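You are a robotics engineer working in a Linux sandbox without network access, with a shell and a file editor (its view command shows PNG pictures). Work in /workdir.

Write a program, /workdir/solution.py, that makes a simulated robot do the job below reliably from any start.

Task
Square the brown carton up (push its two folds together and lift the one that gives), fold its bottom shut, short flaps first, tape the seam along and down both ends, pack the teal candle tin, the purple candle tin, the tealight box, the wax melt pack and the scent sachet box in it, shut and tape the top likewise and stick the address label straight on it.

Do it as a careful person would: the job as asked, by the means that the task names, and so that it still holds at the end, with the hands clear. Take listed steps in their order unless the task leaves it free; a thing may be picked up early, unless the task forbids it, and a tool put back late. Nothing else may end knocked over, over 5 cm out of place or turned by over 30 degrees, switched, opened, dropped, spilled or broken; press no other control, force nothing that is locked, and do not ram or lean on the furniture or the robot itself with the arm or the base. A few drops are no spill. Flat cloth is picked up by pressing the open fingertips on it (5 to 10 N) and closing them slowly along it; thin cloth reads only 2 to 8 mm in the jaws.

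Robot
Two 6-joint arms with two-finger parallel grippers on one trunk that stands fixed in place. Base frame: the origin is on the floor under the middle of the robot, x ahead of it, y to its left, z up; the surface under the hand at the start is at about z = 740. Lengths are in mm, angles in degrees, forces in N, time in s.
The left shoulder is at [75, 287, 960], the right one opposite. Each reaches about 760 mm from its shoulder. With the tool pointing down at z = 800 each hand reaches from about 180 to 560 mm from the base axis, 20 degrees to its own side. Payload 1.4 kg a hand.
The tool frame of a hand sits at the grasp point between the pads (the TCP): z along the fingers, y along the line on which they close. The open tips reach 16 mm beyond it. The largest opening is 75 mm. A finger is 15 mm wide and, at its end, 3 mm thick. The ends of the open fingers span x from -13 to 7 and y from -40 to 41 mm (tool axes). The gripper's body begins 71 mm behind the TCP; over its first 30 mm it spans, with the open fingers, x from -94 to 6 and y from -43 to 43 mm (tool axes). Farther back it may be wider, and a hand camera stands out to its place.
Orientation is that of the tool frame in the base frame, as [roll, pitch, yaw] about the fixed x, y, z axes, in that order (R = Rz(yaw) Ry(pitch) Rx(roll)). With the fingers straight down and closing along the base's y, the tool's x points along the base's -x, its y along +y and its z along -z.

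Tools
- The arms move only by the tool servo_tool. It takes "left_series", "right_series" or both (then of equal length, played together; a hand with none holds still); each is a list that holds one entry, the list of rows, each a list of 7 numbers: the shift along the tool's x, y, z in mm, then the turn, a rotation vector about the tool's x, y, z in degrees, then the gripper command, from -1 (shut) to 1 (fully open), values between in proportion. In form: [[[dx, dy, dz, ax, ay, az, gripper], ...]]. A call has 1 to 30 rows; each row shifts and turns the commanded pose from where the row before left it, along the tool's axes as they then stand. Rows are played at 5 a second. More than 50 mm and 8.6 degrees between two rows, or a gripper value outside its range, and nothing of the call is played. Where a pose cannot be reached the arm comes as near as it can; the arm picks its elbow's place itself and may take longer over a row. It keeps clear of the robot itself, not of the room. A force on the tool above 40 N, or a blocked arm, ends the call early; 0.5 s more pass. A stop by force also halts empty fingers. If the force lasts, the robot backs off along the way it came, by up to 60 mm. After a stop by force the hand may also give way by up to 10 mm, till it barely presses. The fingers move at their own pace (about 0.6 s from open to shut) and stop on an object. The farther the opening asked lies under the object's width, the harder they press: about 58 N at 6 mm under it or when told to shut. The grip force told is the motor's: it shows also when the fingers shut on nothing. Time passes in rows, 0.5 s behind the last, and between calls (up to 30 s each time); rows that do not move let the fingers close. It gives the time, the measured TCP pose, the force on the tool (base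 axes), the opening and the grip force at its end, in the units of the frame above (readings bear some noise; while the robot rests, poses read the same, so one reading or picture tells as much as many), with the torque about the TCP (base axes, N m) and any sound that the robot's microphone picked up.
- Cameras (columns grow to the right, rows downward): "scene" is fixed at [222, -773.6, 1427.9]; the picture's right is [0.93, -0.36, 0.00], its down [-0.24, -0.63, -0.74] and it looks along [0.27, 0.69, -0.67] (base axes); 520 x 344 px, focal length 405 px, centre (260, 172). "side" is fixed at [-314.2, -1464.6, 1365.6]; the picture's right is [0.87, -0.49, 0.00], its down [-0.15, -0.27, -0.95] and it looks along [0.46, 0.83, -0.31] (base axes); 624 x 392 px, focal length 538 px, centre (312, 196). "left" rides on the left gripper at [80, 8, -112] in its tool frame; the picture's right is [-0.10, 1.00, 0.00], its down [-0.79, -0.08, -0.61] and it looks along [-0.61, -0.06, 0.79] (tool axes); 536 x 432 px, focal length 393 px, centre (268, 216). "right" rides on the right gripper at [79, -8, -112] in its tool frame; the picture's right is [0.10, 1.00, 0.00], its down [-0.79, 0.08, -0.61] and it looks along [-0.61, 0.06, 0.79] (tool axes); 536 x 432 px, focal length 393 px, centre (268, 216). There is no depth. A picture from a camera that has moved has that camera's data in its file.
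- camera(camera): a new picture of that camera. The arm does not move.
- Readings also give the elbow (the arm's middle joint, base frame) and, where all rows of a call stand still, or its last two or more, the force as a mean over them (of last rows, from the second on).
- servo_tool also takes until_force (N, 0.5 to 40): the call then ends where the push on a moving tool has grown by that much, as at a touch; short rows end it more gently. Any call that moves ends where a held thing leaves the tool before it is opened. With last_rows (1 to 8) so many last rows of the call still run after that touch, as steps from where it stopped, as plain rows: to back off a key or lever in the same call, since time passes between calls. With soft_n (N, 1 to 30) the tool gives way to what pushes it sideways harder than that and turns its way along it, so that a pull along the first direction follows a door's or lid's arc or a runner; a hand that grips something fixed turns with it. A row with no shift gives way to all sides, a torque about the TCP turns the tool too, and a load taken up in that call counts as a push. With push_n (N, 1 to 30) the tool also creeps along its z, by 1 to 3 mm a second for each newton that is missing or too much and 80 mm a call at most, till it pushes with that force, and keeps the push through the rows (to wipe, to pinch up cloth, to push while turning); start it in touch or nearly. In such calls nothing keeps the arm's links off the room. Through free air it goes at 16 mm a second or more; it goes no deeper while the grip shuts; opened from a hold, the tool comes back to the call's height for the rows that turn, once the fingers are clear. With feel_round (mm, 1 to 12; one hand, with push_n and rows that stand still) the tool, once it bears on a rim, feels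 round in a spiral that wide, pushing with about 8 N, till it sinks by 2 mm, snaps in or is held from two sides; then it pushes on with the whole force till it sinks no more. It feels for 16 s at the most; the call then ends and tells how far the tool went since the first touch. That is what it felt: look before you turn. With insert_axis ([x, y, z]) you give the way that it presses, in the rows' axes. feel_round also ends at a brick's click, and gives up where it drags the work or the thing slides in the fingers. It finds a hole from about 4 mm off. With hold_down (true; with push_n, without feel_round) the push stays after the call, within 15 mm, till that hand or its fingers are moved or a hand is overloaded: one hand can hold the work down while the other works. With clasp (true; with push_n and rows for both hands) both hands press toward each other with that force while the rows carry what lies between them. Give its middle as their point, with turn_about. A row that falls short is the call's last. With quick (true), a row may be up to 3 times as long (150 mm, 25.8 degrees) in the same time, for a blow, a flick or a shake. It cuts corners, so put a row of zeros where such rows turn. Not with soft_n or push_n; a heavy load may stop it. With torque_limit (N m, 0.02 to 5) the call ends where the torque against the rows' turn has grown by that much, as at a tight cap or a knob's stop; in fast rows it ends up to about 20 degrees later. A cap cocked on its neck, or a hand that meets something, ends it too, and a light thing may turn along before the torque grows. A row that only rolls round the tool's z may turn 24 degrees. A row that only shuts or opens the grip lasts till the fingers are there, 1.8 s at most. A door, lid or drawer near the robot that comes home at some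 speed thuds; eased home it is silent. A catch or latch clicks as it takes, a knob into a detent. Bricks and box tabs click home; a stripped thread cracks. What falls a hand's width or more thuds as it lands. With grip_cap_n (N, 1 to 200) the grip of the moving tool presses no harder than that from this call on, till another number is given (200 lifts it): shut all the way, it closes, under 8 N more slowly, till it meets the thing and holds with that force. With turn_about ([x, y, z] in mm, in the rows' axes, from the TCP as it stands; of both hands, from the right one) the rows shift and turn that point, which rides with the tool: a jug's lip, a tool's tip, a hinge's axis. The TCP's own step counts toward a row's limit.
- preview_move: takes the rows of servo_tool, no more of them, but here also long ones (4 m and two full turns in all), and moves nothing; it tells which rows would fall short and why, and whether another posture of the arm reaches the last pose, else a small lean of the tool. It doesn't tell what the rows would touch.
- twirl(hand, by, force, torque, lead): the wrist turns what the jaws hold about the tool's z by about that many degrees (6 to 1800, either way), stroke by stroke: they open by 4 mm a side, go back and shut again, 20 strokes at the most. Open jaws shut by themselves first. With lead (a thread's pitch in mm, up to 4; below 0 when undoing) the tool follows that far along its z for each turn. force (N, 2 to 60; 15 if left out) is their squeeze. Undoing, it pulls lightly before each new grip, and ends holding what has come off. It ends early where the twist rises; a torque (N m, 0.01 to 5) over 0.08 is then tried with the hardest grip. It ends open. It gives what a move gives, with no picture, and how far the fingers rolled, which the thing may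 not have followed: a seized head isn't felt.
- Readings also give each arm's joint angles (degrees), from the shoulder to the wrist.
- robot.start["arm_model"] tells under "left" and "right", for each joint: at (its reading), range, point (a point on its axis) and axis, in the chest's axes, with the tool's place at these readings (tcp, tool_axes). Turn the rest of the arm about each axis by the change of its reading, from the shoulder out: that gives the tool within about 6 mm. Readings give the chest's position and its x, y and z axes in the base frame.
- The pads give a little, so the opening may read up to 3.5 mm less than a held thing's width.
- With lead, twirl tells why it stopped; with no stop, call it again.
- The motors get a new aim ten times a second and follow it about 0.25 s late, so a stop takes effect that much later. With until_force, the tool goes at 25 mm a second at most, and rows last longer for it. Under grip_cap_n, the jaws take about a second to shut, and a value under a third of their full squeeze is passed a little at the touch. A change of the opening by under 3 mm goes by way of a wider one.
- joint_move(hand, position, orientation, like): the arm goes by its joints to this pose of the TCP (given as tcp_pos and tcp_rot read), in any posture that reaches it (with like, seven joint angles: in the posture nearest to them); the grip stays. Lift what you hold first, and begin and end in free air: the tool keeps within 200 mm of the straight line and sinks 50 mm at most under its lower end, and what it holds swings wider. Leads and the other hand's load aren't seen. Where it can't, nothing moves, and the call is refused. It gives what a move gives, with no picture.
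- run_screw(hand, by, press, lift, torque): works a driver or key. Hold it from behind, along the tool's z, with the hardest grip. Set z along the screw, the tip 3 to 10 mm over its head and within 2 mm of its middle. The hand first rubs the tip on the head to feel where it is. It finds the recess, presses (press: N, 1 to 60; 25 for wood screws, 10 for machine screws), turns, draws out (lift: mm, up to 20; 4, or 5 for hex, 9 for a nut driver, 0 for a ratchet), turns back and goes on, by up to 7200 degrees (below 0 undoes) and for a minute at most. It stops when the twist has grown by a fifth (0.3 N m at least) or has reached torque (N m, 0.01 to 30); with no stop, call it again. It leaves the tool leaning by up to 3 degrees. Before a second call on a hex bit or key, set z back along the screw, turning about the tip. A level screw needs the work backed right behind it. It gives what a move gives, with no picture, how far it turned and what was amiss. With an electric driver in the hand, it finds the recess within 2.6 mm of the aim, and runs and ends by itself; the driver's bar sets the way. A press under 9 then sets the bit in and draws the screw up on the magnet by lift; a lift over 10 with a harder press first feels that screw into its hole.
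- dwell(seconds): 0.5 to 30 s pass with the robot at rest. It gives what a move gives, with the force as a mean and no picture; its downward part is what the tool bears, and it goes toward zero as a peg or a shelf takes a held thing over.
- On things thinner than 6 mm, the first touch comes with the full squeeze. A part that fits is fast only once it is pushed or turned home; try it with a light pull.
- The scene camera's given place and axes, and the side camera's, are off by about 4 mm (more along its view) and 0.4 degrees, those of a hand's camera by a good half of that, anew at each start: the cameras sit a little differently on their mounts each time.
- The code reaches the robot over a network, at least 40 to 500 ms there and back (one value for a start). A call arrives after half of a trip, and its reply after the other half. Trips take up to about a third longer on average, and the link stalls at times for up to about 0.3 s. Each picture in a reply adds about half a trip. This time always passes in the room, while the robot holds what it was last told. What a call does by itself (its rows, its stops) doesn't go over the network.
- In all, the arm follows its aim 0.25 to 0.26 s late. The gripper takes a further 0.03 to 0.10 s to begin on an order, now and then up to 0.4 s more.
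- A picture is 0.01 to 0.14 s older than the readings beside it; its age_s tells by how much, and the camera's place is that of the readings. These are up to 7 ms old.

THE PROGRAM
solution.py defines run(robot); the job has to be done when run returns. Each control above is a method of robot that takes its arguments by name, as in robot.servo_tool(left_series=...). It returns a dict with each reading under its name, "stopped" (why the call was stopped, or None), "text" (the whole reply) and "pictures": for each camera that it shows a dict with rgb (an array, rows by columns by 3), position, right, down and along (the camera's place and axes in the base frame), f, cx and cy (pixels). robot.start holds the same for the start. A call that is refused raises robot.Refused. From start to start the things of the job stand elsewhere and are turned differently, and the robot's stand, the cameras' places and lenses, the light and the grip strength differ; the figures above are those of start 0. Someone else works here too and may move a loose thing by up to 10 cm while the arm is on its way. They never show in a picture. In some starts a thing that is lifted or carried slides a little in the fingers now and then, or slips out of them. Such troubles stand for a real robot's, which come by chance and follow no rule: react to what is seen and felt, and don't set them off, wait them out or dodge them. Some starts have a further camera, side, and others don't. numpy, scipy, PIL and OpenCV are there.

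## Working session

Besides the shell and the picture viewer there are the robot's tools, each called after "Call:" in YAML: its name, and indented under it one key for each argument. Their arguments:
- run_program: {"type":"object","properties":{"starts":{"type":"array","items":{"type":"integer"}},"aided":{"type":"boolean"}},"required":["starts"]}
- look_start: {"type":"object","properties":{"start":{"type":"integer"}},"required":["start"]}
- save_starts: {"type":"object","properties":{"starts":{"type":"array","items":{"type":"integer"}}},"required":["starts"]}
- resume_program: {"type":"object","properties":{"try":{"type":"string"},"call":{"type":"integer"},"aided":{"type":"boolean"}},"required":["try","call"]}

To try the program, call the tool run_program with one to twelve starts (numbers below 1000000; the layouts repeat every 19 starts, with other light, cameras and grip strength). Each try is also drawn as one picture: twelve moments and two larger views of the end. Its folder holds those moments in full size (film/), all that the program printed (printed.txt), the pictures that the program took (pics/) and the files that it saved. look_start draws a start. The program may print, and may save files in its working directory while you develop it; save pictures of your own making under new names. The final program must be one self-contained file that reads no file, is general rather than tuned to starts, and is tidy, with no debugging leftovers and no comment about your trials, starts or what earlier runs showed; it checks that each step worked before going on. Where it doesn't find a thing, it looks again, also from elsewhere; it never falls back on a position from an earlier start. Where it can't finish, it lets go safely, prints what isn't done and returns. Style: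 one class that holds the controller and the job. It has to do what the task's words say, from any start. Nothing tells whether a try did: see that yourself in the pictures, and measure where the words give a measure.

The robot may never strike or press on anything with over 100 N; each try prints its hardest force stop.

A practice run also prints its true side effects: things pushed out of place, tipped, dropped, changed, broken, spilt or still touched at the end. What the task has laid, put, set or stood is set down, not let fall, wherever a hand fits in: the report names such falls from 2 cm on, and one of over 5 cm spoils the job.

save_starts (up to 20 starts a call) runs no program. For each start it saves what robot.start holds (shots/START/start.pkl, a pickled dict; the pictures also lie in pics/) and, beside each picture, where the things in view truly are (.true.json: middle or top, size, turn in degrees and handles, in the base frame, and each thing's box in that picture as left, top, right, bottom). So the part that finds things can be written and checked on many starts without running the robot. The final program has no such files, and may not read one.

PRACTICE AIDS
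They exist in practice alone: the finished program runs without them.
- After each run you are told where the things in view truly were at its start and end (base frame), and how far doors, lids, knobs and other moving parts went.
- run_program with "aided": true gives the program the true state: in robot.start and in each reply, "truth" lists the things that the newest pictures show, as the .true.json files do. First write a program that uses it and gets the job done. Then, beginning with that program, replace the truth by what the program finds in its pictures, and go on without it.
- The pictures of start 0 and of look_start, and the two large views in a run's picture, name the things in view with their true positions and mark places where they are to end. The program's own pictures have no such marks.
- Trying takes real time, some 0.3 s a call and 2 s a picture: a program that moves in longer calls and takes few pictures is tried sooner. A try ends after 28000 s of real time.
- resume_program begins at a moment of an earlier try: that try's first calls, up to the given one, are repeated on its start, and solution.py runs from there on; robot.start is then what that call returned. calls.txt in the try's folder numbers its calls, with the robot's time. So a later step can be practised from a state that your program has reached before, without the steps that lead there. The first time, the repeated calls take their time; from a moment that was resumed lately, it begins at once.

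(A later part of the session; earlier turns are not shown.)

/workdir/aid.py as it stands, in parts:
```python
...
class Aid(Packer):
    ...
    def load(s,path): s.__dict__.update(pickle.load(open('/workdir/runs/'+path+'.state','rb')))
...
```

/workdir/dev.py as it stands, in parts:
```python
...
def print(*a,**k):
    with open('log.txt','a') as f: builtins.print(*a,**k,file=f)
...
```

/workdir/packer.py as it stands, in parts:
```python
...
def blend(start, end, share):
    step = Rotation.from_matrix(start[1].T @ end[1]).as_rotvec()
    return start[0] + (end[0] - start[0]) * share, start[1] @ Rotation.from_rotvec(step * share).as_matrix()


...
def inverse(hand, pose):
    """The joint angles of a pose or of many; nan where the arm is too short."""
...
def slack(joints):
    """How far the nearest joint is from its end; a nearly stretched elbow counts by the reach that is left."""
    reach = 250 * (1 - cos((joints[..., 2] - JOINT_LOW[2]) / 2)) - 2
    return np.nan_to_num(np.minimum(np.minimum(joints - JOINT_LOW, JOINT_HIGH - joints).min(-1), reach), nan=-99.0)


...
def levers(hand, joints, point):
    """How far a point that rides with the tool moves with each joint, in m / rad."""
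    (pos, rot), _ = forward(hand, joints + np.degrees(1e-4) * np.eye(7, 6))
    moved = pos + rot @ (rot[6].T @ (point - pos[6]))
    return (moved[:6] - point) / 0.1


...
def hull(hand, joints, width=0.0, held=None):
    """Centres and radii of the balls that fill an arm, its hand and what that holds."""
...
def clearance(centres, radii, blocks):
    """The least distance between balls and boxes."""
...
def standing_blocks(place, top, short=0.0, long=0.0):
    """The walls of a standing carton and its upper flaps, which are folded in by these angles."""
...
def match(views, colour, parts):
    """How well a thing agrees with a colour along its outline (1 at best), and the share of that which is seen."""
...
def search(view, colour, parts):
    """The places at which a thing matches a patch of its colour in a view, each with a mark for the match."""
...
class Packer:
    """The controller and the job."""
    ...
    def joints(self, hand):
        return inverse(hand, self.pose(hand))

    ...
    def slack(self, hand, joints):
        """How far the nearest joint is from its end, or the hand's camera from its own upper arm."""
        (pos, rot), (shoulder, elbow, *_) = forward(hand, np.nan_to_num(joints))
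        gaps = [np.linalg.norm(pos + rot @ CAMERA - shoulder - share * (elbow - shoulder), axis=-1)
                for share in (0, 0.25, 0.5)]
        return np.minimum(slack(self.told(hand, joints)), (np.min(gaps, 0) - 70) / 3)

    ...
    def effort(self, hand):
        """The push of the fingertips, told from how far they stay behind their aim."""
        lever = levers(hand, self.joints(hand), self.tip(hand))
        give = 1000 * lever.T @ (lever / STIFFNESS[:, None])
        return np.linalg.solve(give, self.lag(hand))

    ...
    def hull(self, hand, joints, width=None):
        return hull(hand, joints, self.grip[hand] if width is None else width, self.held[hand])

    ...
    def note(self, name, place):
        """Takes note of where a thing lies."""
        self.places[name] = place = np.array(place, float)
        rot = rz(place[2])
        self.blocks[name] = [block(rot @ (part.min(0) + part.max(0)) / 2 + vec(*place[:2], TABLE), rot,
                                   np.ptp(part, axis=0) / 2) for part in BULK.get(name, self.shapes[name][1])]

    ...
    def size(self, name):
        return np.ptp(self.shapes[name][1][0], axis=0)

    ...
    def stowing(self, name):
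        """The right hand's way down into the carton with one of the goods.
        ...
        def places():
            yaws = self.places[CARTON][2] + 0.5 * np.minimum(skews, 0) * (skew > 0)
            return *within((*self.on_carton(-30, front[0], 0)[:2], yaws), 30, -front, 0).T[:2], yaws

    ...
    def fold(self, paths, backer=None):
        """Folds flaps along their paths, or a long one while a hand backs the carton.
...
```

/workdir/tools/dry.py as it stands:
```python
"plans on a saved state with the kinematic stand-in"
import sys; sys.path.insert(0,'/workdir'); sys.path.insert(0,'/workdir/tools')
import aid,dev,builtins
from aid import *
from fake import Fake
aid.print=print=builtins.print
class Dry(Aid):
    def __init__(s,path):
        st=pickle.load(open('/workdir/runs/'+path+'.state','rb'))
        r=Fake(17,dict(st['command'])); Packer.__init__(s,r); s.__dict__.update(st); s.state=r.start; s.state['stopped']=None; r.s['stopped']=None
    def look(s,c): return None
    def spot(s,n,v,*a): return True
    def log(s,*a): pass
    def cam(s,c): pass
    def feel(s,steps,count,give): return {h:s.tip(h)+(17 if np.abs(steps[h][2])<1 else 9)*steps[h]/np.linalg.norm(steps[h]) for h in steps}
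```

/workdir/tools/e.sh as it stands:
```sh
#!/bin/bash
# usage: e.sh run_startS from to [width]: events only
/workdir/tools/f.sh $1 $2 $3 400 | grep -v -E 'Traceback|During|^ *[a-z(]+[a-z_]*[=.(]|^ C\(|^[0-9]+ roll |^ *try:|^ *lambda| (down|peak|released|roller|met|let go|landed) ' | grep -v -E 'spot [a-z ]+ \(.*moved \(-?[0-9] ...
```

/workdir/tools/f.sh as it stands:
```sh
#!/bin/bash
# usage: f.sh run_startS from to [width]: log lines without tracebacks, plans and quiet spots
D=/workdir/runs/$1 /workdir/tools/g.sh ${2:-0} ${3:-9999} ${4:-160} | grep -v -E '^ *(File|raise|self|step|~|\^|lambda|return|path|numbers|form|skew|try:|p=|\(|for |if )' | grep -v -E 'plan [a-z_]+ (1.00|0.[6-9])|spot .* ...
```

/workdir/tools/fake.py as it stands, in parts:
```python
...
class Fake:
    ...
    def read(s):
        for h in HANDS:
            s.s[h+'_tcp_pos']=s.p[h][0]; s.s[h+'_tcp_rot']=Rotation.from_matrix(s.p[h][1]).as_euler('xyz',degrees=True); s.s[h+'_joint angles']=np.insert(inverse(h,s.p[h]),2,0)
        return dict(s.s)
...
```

```bash
cd /workdir; R() { grep -E "^[0-9]+ (roll|roller|trouble)|Failed" runs/$1/log.txt | awk -v a=$2 -v b=$3 '$1>=a && $1<=b' | sed -E 's/ [LR]\([^)]*\)\([^)]*\)//g; s/ (kw|lbf|rbf|lw|rw|fbf|kbf)=[0-9]+//g; s/ +/ /g; s/\. / /g' | cut -c1-125; }; R 103_start18 384 392 | head -4; R 103_start18 403 427; echo; R 103_start18 505 521
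```

```text
384 roller -3.5 38.2 C(341 -202 866)y-53t90 G(525 -316 1073)t89
387 roll [125 -68 0 -1.] [117 -3 -68.] [ 4.3 1.6 -3.9] C(341 -201 866)y-53t90 G(511 -301 982)t89
388 roll [120 -68 0 -2.5] [115 -1 -68.] [ 5.8 1.5 -3.8] C(341 -201 866)y-53t90 G(510 -299 983)t89
389 roll [112 -68 0 -5.5] [110 1 -66.] [ 9.5 1.4 -3.6] C(341 -201 867)y-53t90 G(509 -294 986)t90
406 roll [25 17.7 23.5 0 6.5] [26 -1 17.] [1 0 4.9] rip C(341 -201 866)y-53t90 G(422 -177 1080)t89
407 roll [ 0 16.8 35 0 6.5] [ 2 -0 15.] [ 0.9 -1.3 1.7] rip C(341 -201 866)y-53t90 G(391 -134 1075)t89
408 roll [-22.5 15.1 46.5 0 6.5] [-21 -1 14.] [ 0.6 0.1 -0.3] rip, rip C(341 -201 866)y-53t90 G(362 -93 1063)t89
409 roll [-45 13.7 58 0 6.5] [-44 2 11.] [ 0.1 -1.2 2.6] rip C(341 -201 866)y-53t90 G(336 -53 1047)t89
410 roll [-65 11.3 63 0 6.5] [-63 2 11.] [0.3 0.1 1.8] rip C(341 -201 866)y-53t90 G(318 -30 1038)t89
411 roll [-85 10.8 68 0 6.5] [-83 2 10.] [ 2.5 -1.2 2 ] rip C(341 -201 866)y-53t90 G(301 -6 1028)t89
412 roll [-95 9.9 68 0 6.5] [-93 3 10.] [ 3.6 -1.8 1.3] rip C(341 -201 866)y-53t90 G(295 3 1028)t89
413 roll [-100 9.9 68 0 6.5] [-99 2 9.] [ 2.4 -1 0.6] C(341 -201 866)y-53t90 G(291 7 1028)t90
414 roll [-105 9.9 68 0 6.5] [-105 2 9.] [ 3.3 -1.4 0.6] rip C(341 -201 866)y-53t90 G(287 11 1028)t90
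415 roll [-110 9.9 68 0 6.5] [-110 1 9.] [ 2.2 -0.5 1.4] C(341 -201 866)y-53t90 G(283 15 1028)t90
416 roll [-115 9.9 68 0 6.5] [-115 1 9.] [ 2.7 -0.6 1.3] C(341 -201 866)y-53t90 G(280 20 1028)t90
417 roll [-120 9.9 68 0 6.5] [-120 1 9.] [0.6 0.9 0.3] C(341 -201 866)y-53t90 G(276 24 1027)t89
418 roll [-125 9.9 68 0 6.5] [-140 5 -10.] [ 2.1 -1.8 -3.6] C(341 -201 866)y-53t90 G(272 33 1017)t91
419 roll [-140.1 -10.1 68 0.5] [-137 -4 -7.] [-0.1 -0.2 -2.5] C(341 -201 866)y-53t90 G(263 38 1009)t89
420 roll [-140.1 -15.1 68 5.5] [-124 -11 2.] [-2.1 -0.2 -1.5] C(341 -201 866)y-53t90 G(263 33 1011)t89
421 roll [-124.3 -32.1 68 6.3] [-111 -3 -1.] [-12 -2 5.1] C(357 -209 866)y-50t90 G(271 31 1005)t88 ktf=4
422 roll [-110.6 -49.1 68 7.1] [-82 -10 6.] [-1.3 0.3 4.4] C(379 -219 866)y-43t90 G(282 14 996)t86 ktf=6
422 trouble Traceback (most recent call last):

505 roll [-105 9.2 68 0 6.5] [-107 2 9.] [1.3 0.1 1.5] C(342 -198 866)y-55t90 G(262 -2 1028)t89
506 roll [-110 9.2 68 0 6.5] [-111 1 9.] [ 2.7 -0.2 2.4] C(342 -198 866)y-55t90 G(259 1 1028)t89
507 roll [-115 9.2 68 0 6.5] [-117 1 9.] [ 1.8 -0.6 1.8] C(342 -198 866)y-55t90 G(254 5 1028)t89
508 roll [-120 9.2 68 0 6.5] [-136 4 -8.] [ 1.9 -1 -5.6] C(342 -198 866)y-55t90 G(248 14 1019)t90
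509 roll [-135.9 -10.8 68 0.5] [-134 -5 -8.] [ 1.3 -1.2 -3.5] C(342 -198 866)y-55t90 G(240 19 1008)t89
510 roll [-135.9 -15.8 68 5.5] [-130 -6 -10.] [-4 -0 -2.4] C(342 -198 866)y-55t90 G(240 20 1006)t89
511 roll [-129.6 -32.8 68 6.3] [-121 -5 -16.] [-8.7 -1.1 0.4] C(350 -203 866)y-53t90 G(243 17 995)t89
512 roll [-120.5 -49.8 68 7.1] [-111 -3 -37.] [-7.4 -0.9 -1.9] C(361 -210 866)y-50t90 G(252 10 976)t89
513 roll [-110.9 -66.8 68 7.9] [-106 -1 -59.] [-9 0.1 -1.6] C(367 -213 866)y-47t90 G(258 5 957)t90
514 roll [-105.7 -66.8 56 8.7] [-101 3 -57.] [-10.6 0.6 -2.2] C(375 -215 866)y-46t90 G(277 -14 979)t90 ktf=4
515 roll [-105.7 -66.8 50 8.7] [-100 4 -56.] [-12 0.8 -2.3] C(375 -215 866)y-46t90 G(285 -24 989)t90 ktf=4
516 roll [-105.7 -66.8 44 8.7] [-101 4 -55.] [-9.5 -1 -3.1] C(375 -216 866)y-46t90 G(293 -36 998)t91 ktf=4
517 roll [-105.7 -66.8 38 8.7] [-101 3 -56.] [-10.1 -1.5 0 ] C(374 -217 866)y-46t90 G(301 -48 1002)t91
518 roll [-105.7 -61.8 35 8.7] [-101 2 -54.] [-10.7 1.5 -2.2] C(374 -218 866)y-46t90 G(305 -54 1006)t90
519 roll [-105.7 -56.8 32 8.7] [-101 -1 -51.] [-9 1.3 -5.1] C(374 -219 866)y-46t90 G(309 -61 1010)t90
520 roll [-105.7 -49.8 27 8.7] [-101 -1 -47.] [-11.3 -1.1 -5 ] C(375 -219 866)y-45t90 G(316 -71 1015)t89
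```

```bash
cd /workdir; for f in runs/10[23]_*/log.txt; do python3 - $f <<'E'
import sys,re
L=open(sys.argv[1]).read().split('\n'); o=[]
for i,l in enumerate(L):
    m=re.match(r'\d+ roll \[([^]]*)\] \[([^]]*)\]',l)
    if m and m[1].split()[2:]==['68.','0.5']:
        g=lambda k:[[float(x) for x in y.split()] for y in re.match(r'\d+ roll \[([^]]*)\] \[([^]]*)\] \[([^]]*)\]',k).groups()]
        R=[g(x) for x in L[i-1:i+6] if re.match(r'\d+ roll ',x)][:4]; lev=g(l)[0][1]+20; edge=R[0][0][0]
        c=[x for x in L[i:] if 'tape contrast' in x or 'trouble' in x][0]; c=re.findall(r'\[([^]]*)\]',c)
        o.append(f"e{edge:.0f} "+' '.join(f"({r[1][0]-edge:.0f},{r[1][2]-lev:.0f},{r[2][0]:.0f}N)" for r in R[2:4])+' '+(c[2].split()[0] if len(c)>2 else 'X'))
if o: print(sys.argv[1][7:-8],' | '.join(o[:2]))
E
done; tools/e.sh 103_start7 543 640 120 | head -24
```

```text
2_start0 e-115 (-5,-16,-3N) (2,-33,-6N) 32 | e-120 (-2,-18,-3N) (0,-36,-8N) 27
2_start12 e-110 (-6,-21,-5N) (-2,-37,-6N) 31 | e-115 (-4,-17,-1N) (-1,-38,-6N) 29
2_start14 e-105 (-6,-22,-4N) (-3,-38,-8N) 28
2_start15 e-120 (-4,-19,-5N) (1,-41,-7N) 31
2_start4 e-120 (-3,-19,-6N) (0,-37,-8N) 34 | e-120 (-6,-15,-2N) (-2,-22,-11N) 26
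2_start5 e-125 (-3,-16,-3N) (8,-31,-5N) 33
2_start8 e-125 (-2,-21,-5N) (2,-38,-9N) 35 | e-120 (-6,-18,-6N) (-4,-24,-12N) 29
3_start1 e-115 (-11,-13,-2N) (-9,-32,-7N) 30 | e-110 (-11,-18,-4N) (-10,-29,-5N) 26
3_start10 e-135 (-5,-21,-5N) (0,-35,-7N) 34 | e-140 (-7,-20,-4N) (-5,-40,-6N) 29
3_start11 e-110 (-7,-14,-2N) (0,-29,-6N) 30 | e-110 (-5,-19,-7N) (7,-21,-10N) 32
3_start13 e-130 (-3,-20,-4N) (2,-36,-7N) 33 | e-120 (-10,-22,-5N) (-6,-31,-6N) 30
3_start17 e-120 (-10,-18,-3N) (-8,-34,-8N) 30
3_start18 e-125 (1,-8,-2N) (14,-11,-12N) X | e-120 (-10,-19,-4N) (-1,-25,-9N) 0
3_start3 e-120 (-2,-19,-1N) (2,-37,-7N) 27
3_start7 e-120 (-4,-16,-2N) (-1,-36,-6N) 33
3_start9 e-120 (0,-5,-1N) (17,-9,-12N) X
543 shown tealight box 2432.0 C(502 -67 792)y-54t90 c(-35 47 26)y72t0 c(20 43 25)y76t6 t(-8 -23 24)y2t3
##### tealight call 543 t 1043.3
543 plan carrying -6.09 [-10. -4. 34.] 0.0s
 why right slack -99@0 q[ 39. nan nan nan 100. -85.]; gap nan@0
543 plan carrying -4.90 [-34. 3. 35. -31.] 0.1s
 why left slack -99@0 q[ 1. nan nan nan 63. 130.]; gap nan@0
543 plan carrying -6.08 [ 4. 0. 34. 46.] 0.1s
 why right slack -99@0 q[ 35. nan nan nan 86. -89.]; gap nan@0
560 dragged 1 C(502 -67 792)y-54t90 c(-35 47 26)y72t0 c(20 43 25)y76t6 t(-8 -23 24)y2t3
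562 spot wax melt pack (737 141 -96) moved (73 23 -41) 0.73 0.62 err (-14 2 -40)
563 plan carrying -5.79 [-10. -4. -7.] 0.0s
 why right slack -99@0 q[ 28. nan nan nan 82. 125.]; gap nan@0
563 plan carrying -5.48 [ -9. -0. -5. -35.] 0.1s
 why left slack -99@0 q[ 6. nan nan nan 81. 90.]; gap nan@0
563 plan carrying -5.47 [-45. 10. -7. 51.] 0.1s
 why right slack -99@0 q[ 18. nan nan nan 50. 123.]; gap nan@0
570 spot wax melt pack (739 141 -57) moved (3 -0 40) 1.00 1.83 err (-12 2 -1)
583 dragged 1 C(502 -67 792)y-54t90 c(-35 47 26)y72t0 c(20 43 25)y76t6 t(-8 -23 24)y2t3
585 spot wax melt pack (740 142 -59) moved (76 24 -4) 0.84 0.75 err (-11 3 -3)
586 plan carrying -6.09 [-10. -4. 30.] 0.0s
 why right slack -99@0 q[27. nan nan nan 80. 87.]; gap nan@0
586 plan carrying -4.87 [ -45. 11. 31. -109.] 0.1s
 why left slack -99@1 q[ 1. nan nan nan 53. 131.]; gap nan@1
586 plan carrying -6.09 [ 1. -0. 30. 48.] 0.1s
```

```bash
cd /workdir; tools/e.sh 103_start3 733 830 150 | head -24; echo; tools/e.sh 103_start2 32 900 120 | grep -v -E 'plan|why|spot' | head -40
```

```text
733 shown scent sachet box 2768.0 C(451 -156 792)y-60t90 c(-32 45 26)y-41t2 c(26 37 26)y54t8 s(-12 31 56)y3t2 t(-6 -28 25)y-1t0 w(-20 -30 55)y-3t0
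##### scent call 733 t 1415.7
735 plan folding 0.59 [-28. -61. 68. -0. -44. 15. 15. 16. 31.] 1.3s
756 held [[2.6, 5.6, 5.2, 11.1, 15.6, 21.3, 11.1, 15.8], [6.0, 4.3, 5.6, 5.1, 3.1, 2.3, 2.5, 3.9]] C(461 -172 792)y-62t90 c(-32 45 26)y-41t2 c(26 38 2
778 held [[4.2, 5.8, 8.8, 10.9, 10.3, 12.7, 16.2, 16.7]] C(496 -144 792)y-57t90 c(-32 47 26)y-43t1 c(23 40 25)y54t7 ktf=23 ltf=114 s(-15 34 55)y1t1 t(
##### near2 call 781 t 1509.7
784 spot carton (409 -203 -53) moved (25 -2 8) 0.90 0.82 err (-2 -4 0)
802 held [[4.5, 11.1, 18.0, 19.9]] C(472 -166 793)y-57t90 c(-32 46 26)y-44t2 c(23 41 25)y54t7 ftf=12 ktf=8 ltf=74 rtf=81 s(-14 33 56)y0t2 t(-8 -27 25)
826 held [[7.4, 10.4, 18.2, 17.1, 18.9]] C(463 -188 792)y-61t90 c(-33 44 26)y-44t2 c(22 40 25)y53t7 ftf=17 ktf=7 ltf=77 rtf=83 s(-14 32 55)y0t2 t(-9 -

32 edge 404.6510162246619 0.06 0.002 C(323 -225 742)y-90t0
32 layout 180.0 [ 335. -240. -94.7] [ 405. -230. -60.7] [ 425. -220. -65.1] [ 333.5 -300. -89.4] [475.1 15.4 -0.4] [ 419
##### survey call 32 t 66.0
39 took tealight box 42.1
49 put tealight box [ 0.5 0.4 -3.3]
61 took purple candle tin 53.0 C(323 -225 742)y-90t0
70 put purple candle tin [ 0.5 -0.3 -3.3] C(323 -225 742)y-90t0
83 took teal candle tin 52.6 C(323 -225 742)y-90t0
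92 put teal candle tin [ 0.3 -0.6 -3.1] C(323 -225 742)y-90t0
122 dragged 2 C(330 -180 742)y-94t0
249 dragged 2 C(334 -163 742)y-96t0
290 dragged 1 C(335 -168 742)y-95t0
359 dragged 1 C(337 -162 745)y-96t2
430 dragged 1 C(334 -166 742)y-95t0
499 dragged 1 C(336 -166 742)y-95t0
```

```bash
cd /workdir; grep -E 'levels|prised|opened|STOP|trouble|Failed|spot carton' runs/103_start2/log.txt | sed -E 's/ kw=178//' | cut -c1-150 | sed -n 3,32p; grep -E '^(756|778|781) ' runs/103_start3/log.txt | grep -o -E '^[0-9]+|[a-z]tf=[-0-9]+|L\([^)]*\)\([^)]*\)' | tr '\n' ' '; grep -E 'STOP|landed' runs/103_start7/log.txt | cut -c1-90 | head -4; grep -E '^(560|583) ' runs/103_start7/log.txt | cut -c1-80; grep 'plan draw_in' runs/103_start7/log.txt | head -3
```

```text
127 spot carton (334 -252 -93) moved (-1 -12 1) 0.88 0.68 err (11 7 1)
130 spot carton (329 -247 -94) moved (-5 4 -1) 0.85 0.33 err (6 11 -0)
136 levels (0.8 7.0) L(342 -54 741)(-2 8 11) R(316 -443 748)(-3 -1 8) C(330 -178 745)y-94t2
154 spot carton (334 -242 -92) moved (5 5 2) 0.90 0.68 err (11 7 1)
157 spot carton (329 -237 -93) moved (-5 5 -1) 0.74 0.38 err (6 11 -0)
161 levels (-0.0 7.8) L(340 -41 741)(-2 6 6) R(320 -433 749)(-1 -1 5) C(329 -169 745)y-93t2
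179 spot carton (334 -232 -92) moved (4 5 1) 0.90 0.68 err (12 7 1)
183 spot carton (329 -227 -93) moved (-5 5 -1) 0.85 0.33 err (7 12 0)
188 levels (0.5 7.4) L(338 -34 741)(-3 7 11) R(322 -420 748)(-0 2 5) C(328 -161 745)y-93t2
206 spot carton (333 -231 -92) moved (5 -3 1) 0.93 0.68 err (12 6 1)
209 spot carton (329 -227 -93) moved (-5 4 -1) 0.73 0.37 err (7 10 0)
214 levels (-0.0 8.2) L(337 -32 741)(-1 4 7) R(321 -421 749)(0 -1 4) C(328 -160 745)y-93t2
232 spot carton (333 -230 -92) moved (5 -3 1) 0.88 0.68 err (12 7 1)
235 spot carton (330 -228 -92) moved (-4 1 -0) 1.00 0.83 err (9 8 1)
253 spot carton (335 -235 -95) moved (0 5 -1) 0.88 0.70 err (12 6 1)
256 spot carton (331 -232 -96) moved (-4 3 -1) 1.00 0.33 err (7 9 -0)
260 levels (1.4 6.1) L(352 -38 742)(-3 3 7) R(312 -427 747)(-2 -5 10) C(334 -161 745)y-96t2
275 trouble Traceback (most recent call last):
    raise Failed('the carton does not open')
packer.Failed: the carton does not open
278 spot carton (336 -223 -95) moved (5 9 2) 0.93 0.70 err (13 7 1)
280 spot carton (333 -221 -95) moved (-3 2 -0) 1.00 0.80 err (9 9 1)
293 spot carton (338 -240 -94) moved (3 0 0) 0.88 0.70 err (11 6 1)
296 spot carton (333 -235 -95) moved (-5 5 -1) 0.84 0.32 err (7 11 -0)
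301 levels (0.2 7.7) L(351 -41 741)(-4 8 12) R(316 -429 748)(-2 -3 9) C(335 -166 745)y-95t2
319 spot carton (338 -228 -94) moved (5 7 1) 0.90 0.70 err (12 6 1)
322 spot carton (334 -223 -95) moved (-5 5 -1) 0.94 0.30 err (7 11 0)
327 levels (0.8 6.5) L(350 -29 742)(-3 7 8) R(319 -416 748)(-0 -0 7) C(335 -154 745)y-95t2
345 spot carton (339 -215 -94) moved (6 7 1) 0.91 0.72 err (12 7 0)
347 spot carton (336 -213 -94) moved (-3 2 -0) 1.00 0.77 err (8 9 0)
756 L(399 -111 841)(-1 -0 7) ltf=102 rtf=134 778 L(419 -96 839)(7 4 8) ktf=23 ltf=114 781 L(366 -52 942)(-0 -0 -1) ktf=10 ltf=72 rtf=81 781   STOP 640 stopped in row 3 (left hand): the force on the tool passed its limit at 40 N (t
  STOP 735 stopped in row 3 (left hand): the force on the tool passed its limit at 40 N (t
  STOP 813 stopped in row 3 (left hand): the force on the tool passed its limit at 40 N (t
  STOP 828 stopped in row 3 (left hand): the force on the tool passed its limit at 40 N (t
560 dragged 1 L(647 126 745)(3 1 3) C(502 -67 792)y-54t90 c(-35 47 26)y72t0 c(20
583 dragged 1 L(647 126 745)(3 2 3) C(502 -67 792)y-54t90 c(-35 47 26)y72t0 c(20
543 plan draw_in 1.00 [-3. 59.] 0.1s
563 plan draw_in 1.00 [-4. 59.] 0.1s
570 plan draw_in 1.00 [-3. 60.] 0.1s
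```

```bash
cd /workdir; for f in runs/10[23]_*/log.txt; do python3 - $f <<'E'
import sys,re
L=open(sys.argv[1]).read().split('\n'); on=False; o=[]
for i,l in enumerate(L):
    if l.startswith('##### scent'): on=True
    if l.startswith('##### shut2'): on=False
    if on and ' held ' in l:
        E=eval(re.search(r'held (\[.*?\]\]|\[\])',l)[1]); nxt=[x for x in L[i:] if ' let go' in x][0]
        t=lambda l:','.join(k[0]+v for k,v in re.findall(r'(.tf)=(-?\d+)',l))
        o.append('/'.join(' '.join(f'{e:.0f}' for e in x) for x in E)+f' [{t(l)}>{t(nxt)}]')
if o: print(sys.argv[1][7:-8]); print('   '+'\n   '.join(o[:5]))
E
done 2>&1 | head -64
```

```text
2_start0
   15 14 14 14 18 14 7 7/5 4 4 7 9 6 11 11 [l104,r150>l105,r92]
   3 5 8 8 8 8 6 6 [k81,l110,r91>k47,l110,r91]
   7 8 9 9 3 5 4 4 [f88,k45,l90,r91>f52,k45,l88,r91]
2_start12
   6 8 18 14 8 3 5 9/6 6 5 4 8 5 8 4 [l107,r141>l111,r86]
   14 12 15 15 15 12 10 7 [k81,l114,r89>k47,l114,r87]
   3 7 8 6 6 6 6 6 [f90,k46,l90,r90>f52,k46,l88,r87]
2_start15
   22 43 0 0 0 0 0 0/22 35 0 0 0 0 0 0 [f5>f5]
   7 17 19 20 19 14 16 17 [f5,k84>f5,k50]
   3 8 5 9 10 11 10 9 [f87,k49>f51,k49]
2_start4
   26 26 30 27 28 20 17 11/6 4 3 3 6 4 3 10 [l100,r152>l100,r93]
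   2 3 10 10 10 10 6 4 [k84,l104,r93>k49,l104,r93]
   4 8 10 2 5 5 4 5 [f88,k46,l90,r92>f47,k46,l88,r92]
   2 1 2 0 1 4 4 5 [f88,k46,l90,r92>f50,k46,l88,r92]
   1 1 3 5 8 9 10 11 [f89,k46,l90,r92>f52,k46,l88,r92]
2_start5
   15 15 12 15 14 13 14 0/7 3 3 2 3 19 39 0 [l73,r118>l72,r72]
   10 10 26 35 0 28 0 0 [l72,r72>l64,r72]
   5 7 14 27 21 27 34 50 [f5,k7,l65>f5,l64,r72]
   13 17 21 24 26 28 29 0 [f4,l42,r72>l42,r72]
   12 14 18 19 21 22 22 23 [f5,l43,r72>l42,r72]
2_start8
   1 1 1 2 6 4 18 18/6 8 5 4 2 1 15 22 [l83,r126>l84,r76]
   14 8 10 11 14 10 7 12 [k76,l93>k43,l93]
   12 11 6 5 4 3 3 5 [f90,k42,l90,r90>f52,k42,l87,r88]
3_start1
   32 27 28 33 29 27 20 17/7 2 5 5 4 4 3 5 [l84,r144>l86,r87]
   8 4 8 7 8 8 5 5 [k83,l89>k49,l89,r89]
   4 8 9 5 6 5 5 5 [f90,k45,l90,r90>f51,k45,l88,r87]
3_start10
   12 9 5 9 12 5 1 2/6 5 5 6 3 2 1 3 [r121>r67]
   9 8 8 8 6 14/5 6 5 5 4 4 [l29,r100>l12,r67]
   6 4 2 5 12 13 14 14/7 5 5 5 4 1 5 10 [l96,r134>l96,r81]
   12 10 10 9 9 7 6 10 [k79,l101,r89>k46,l101]
   5 6 5 5 5 4 4 5 [f88,k44,l90,r90>f50,k44,l87,r87]
3_start13
   14 19 11 17 17 6 14 17/5 4 3 2 1 3 1 20 [l92,r134>l94,r81]
   14 6 9 12 6 4 7 14 [k78,l97>k45,l97]
   10 9 7 5 5 5 5 5 [f88,k44,l90,r90>f50,k44,l87,r87]
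3_start17
   26/23 [k14>k14]
   3 3 2 2 2 3 3 3/21 21 21 22 22 22 23 23 [f-6,k19>k19]
   23/24 [k19,l3>k19]
   1 2 2 2 3 5 6 6/18 18 17 16 18 18 18 19 [f-6,k19>k19]
   26/27 [k19>k19]
3_start3
   3 6 5 11 16 21 11 16/6 4 6 5 3 2 2 4 [l102,r134>l110,r81]
   4 6 9 11 10 13 16 17 [k23,l114>k11,l114]
   4 11 18 20 [f12,k8,l74,r81>k8,l74,r81]
   7 10 18 17 19 [f17,k7,l77,r83>f6,k7,l76,r81]
   3 8 13 16 18 19 [f90,k8,l90,r90>f48,k8,l86,r88]
```

```bash
cd /workdir; cat > view/t7.py <<'E'
import sys; sys.path.insert(0,'/workdir/tools')
from dry import *
import glob
for run in ('103_start1','103_start13','103_start3','102_start4','103_start10'):
    sc=pickle.load(open(f'runs/{run}/scent.state','rb'))['calls']
    f=min((f for f in glob.glob(f'runs/{run}/fold@*.state') if int(f.split('@')[1][:-6])>sc),key=lambda f:int(f.split('@')[1][:-6]),default=None)
    if not f: continue
    p=Shot=Packer.__new__(Packer); p.__dict__.update(pickle.load(open(f,'rb')))
    for h in HANDS:
        L=levers(h,p.joints(h),p.tip(h)); g=1000*L.T@(L/STIFFNESS[:,None]); w,v=np.linalg.eigh(g)
        print(run,h,p.joints(h).round(),'give',w.round(2).tolist(),'stiff dir',v[:,0].round(2).tolist(),'lag',p.lag(h),'effort',p.effort(h),'sag',p.sag[h])
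p=Dry('103_start13/upright'); import packer
def mark(n,slot,grip):
    packer.SLOTS[n]=slot; packer.GRIPS[n]=grip; o=[]
    for place in ((400,-160,-56),(390,-215,-61),(445,-120,-53)):
        p.note(CARTON,place); B=standing_blocks(p.places[CARTON],p.top)
        path=p.stowing(n); path=[blend(a,b,t) for a,b in zip(path,path[1:]) for t in (0,.5)]+path[-1:]
        q=inverse('right',(np.array([x[0] for x in path]),np.array([x[1] for x in path])))
        c,r=hull('right',q,p.size(n)[1]+9); o.append([clearance(c,r,[b]).min() for b in B]+[slack(q).min()])
    return np.min(o,0)
for n,us,y0,off in ((TEAL,(-35,-40,-45,-50),0,3),(PURPLE,(8,12,16),180,3)):
  for u in us:
    R=[]
    for yaw in (-18,-9,0,9):
      for pitch in (-8,-12,-16,-20,-24):
        for roll in (8,12,16):
            m=mark(n,(u,35,8,y0+yaw,roll,0),(pitch,off)); R.append((m[:8].min()+0.1*np.minimum(m[:8],14).sum(),yaw,pitch,roll,m.round()))
    R.sort(key=lambda r:-r[0]); print(n[:5],u,*[r[1:] for r in R[:2]])
E
python3 view/t7.py 2>&1 | sed 's/array//g' | cut -c1-200
```

```text
103_start1 left [ 41.  -0. 144. -34.  76.  -5.] give [0.1, 3.29, 4.95] stiff dir [-0.51, 0.73, 0.45] lag [-2.5  1.1  1.2] effort [-13.9  19.   12.1] sag [-1.1  0.9  0.9]
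103_start1 right [-5. 33. 67. 72. 79. 45.] give [0.59, 3.26, 3.93] stiff dir [-0.11, -0.35, 0.93] lag [ 4.8 -0.9 -8.1] effort [  2.4   3.5 -12.5] sag [ 0.5 -0.1 -0.2]
103_start13 left [ 42.  -2. 136. -16.  82.  -4.] give [0.14, 3.29, 5.01] stiff dir [-0.53, 0.63, 0.56] lag [-4.7 -0.5  0.7] effort [-10.9  11.1  10.4] sag [-2.6 -2.8 -1.6]
103_start13 right [-2. 40. 58. 70. 74. 33.] give [0.66, 3.35, 3.81] stiff dir [0.14, 0.4, -0.91] lag [ 1.4 -0.9 -2. ] effort [ 0.6  0.5 -2.4] sag [0.2 0.6 0.2]
103_start3 left [ 42.   6. 141. -42.  72.  -5.] give [0.11, 3.34, 4.91] stiff dir [0.48, -0.78, -0.4] lag [-0.6 -1.1 -0.9] effort [ 4.  -7.1 -3.7] sag [ 1.5 -0.9  1.2]
103_start3 right [-11.  28.  76.  64.  75.  35.] give [0.56, 3.25, 3.87] stiff dir [0.2, 0.36, -0.91] lag [ 1.6  1.  -4.4] effort [ 1.8  2.8 -7.6] sag [ 0.1 -1.2  0.2]
102_start4 left [ 44.  -4. 142. -25.  83.  -3.] give [0.11, 3.28, 5.04] stiff dir [-0.54, 0.67, 0.51] lag [1.3 0.1 0.6] effort [ 2.1 -2.1 -1.5] sag [0.1 0.3 2.4]
102_start4 right [-2. 46. 48. 78. 77. 33.] give [0.67, 3.34, 3.85] stiff dir [-0.06, -0.36, 0.93] lag [-8.2 -3.1  0.5] effort [-2.3 -1.8  2.4] sag [ 0.2 -0.1  6.7]
103_start10 left [ 39.  -1. 144. -33.  74.  -5.] give [0.1, 3.28, 4.92] stiff dir [-0.52, 0.72, 0.46] lag [-0.9 -3.2 -0.7] effort [ 10.3 -15.7  -9.4] sag [-1.5 -2.7  1.7]
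103_start10 right [-5. 39. 59. 73. 75. 38.] give [0.63, 3.3, 3.81] stiff dir [0.1, 0.39, -0.91] lag [-2.3  2.5 -3.1] effort [-0.1  2.5 -5.1] sag [-0.6  1.3 -2.1]
teal  -35 (-18, -12, 12, ([62., -5., 19.,  8., 17.,  9., 11., 11., 25.])) (-18, -12, 16, ([62., -5., 19.,  8., 12.,  4., 13., 15., 25.]))
teal  -40 (-18, -16, 12, ([57.,  1., 19., -1., 17.,  9., 11., 12., 26.])) (-18, -16, 8, ([57.,  1., 19., -1., 20., 11.,  6.,  5., 26.]))
teal  -45 (-18, -16, 12, ([52., -3., 24.,  4., 17.,  9., 11., 12., 26.])) (-18, -16, 16, ([52., -3., 24.,  4., 12.,  1., 13., 15., 26.]))
teal  -50 (-18, -20, 12, ([47.,  3., 24., -5., 17., 10., 11., 13., 27.])) (-18, -20, 8, ([47.,  3., 24., -5., 20., 11.,  7.,  6., 28.]))
purpl 8 (0, -8, 16, ([ 2.,  2., 57.,  9., 33., 30.,  7.,  7., 24.])) (0, -8, 12, ([ 2.,  2., 58.,  9., 38., 34.,  1.,  1., 24.]))
purpl 12 (0, -8, 16, ([ 6.,  6., 55.,  5., 33., 30.,  7.,  7., 23.])) (9, -8, 16, ([ 4.,  2., 58.,  5., 25., 19., 11., 12., 14.]))
purpl 16 (0, -12, 16, ([ 5.,  5., 62., 11., 34., 30.,  6.,  6., 25.])) (9, -8, 16, ([ 8.,  6., 57.,  1., 25., 19., 11., 12., 13.]))
```

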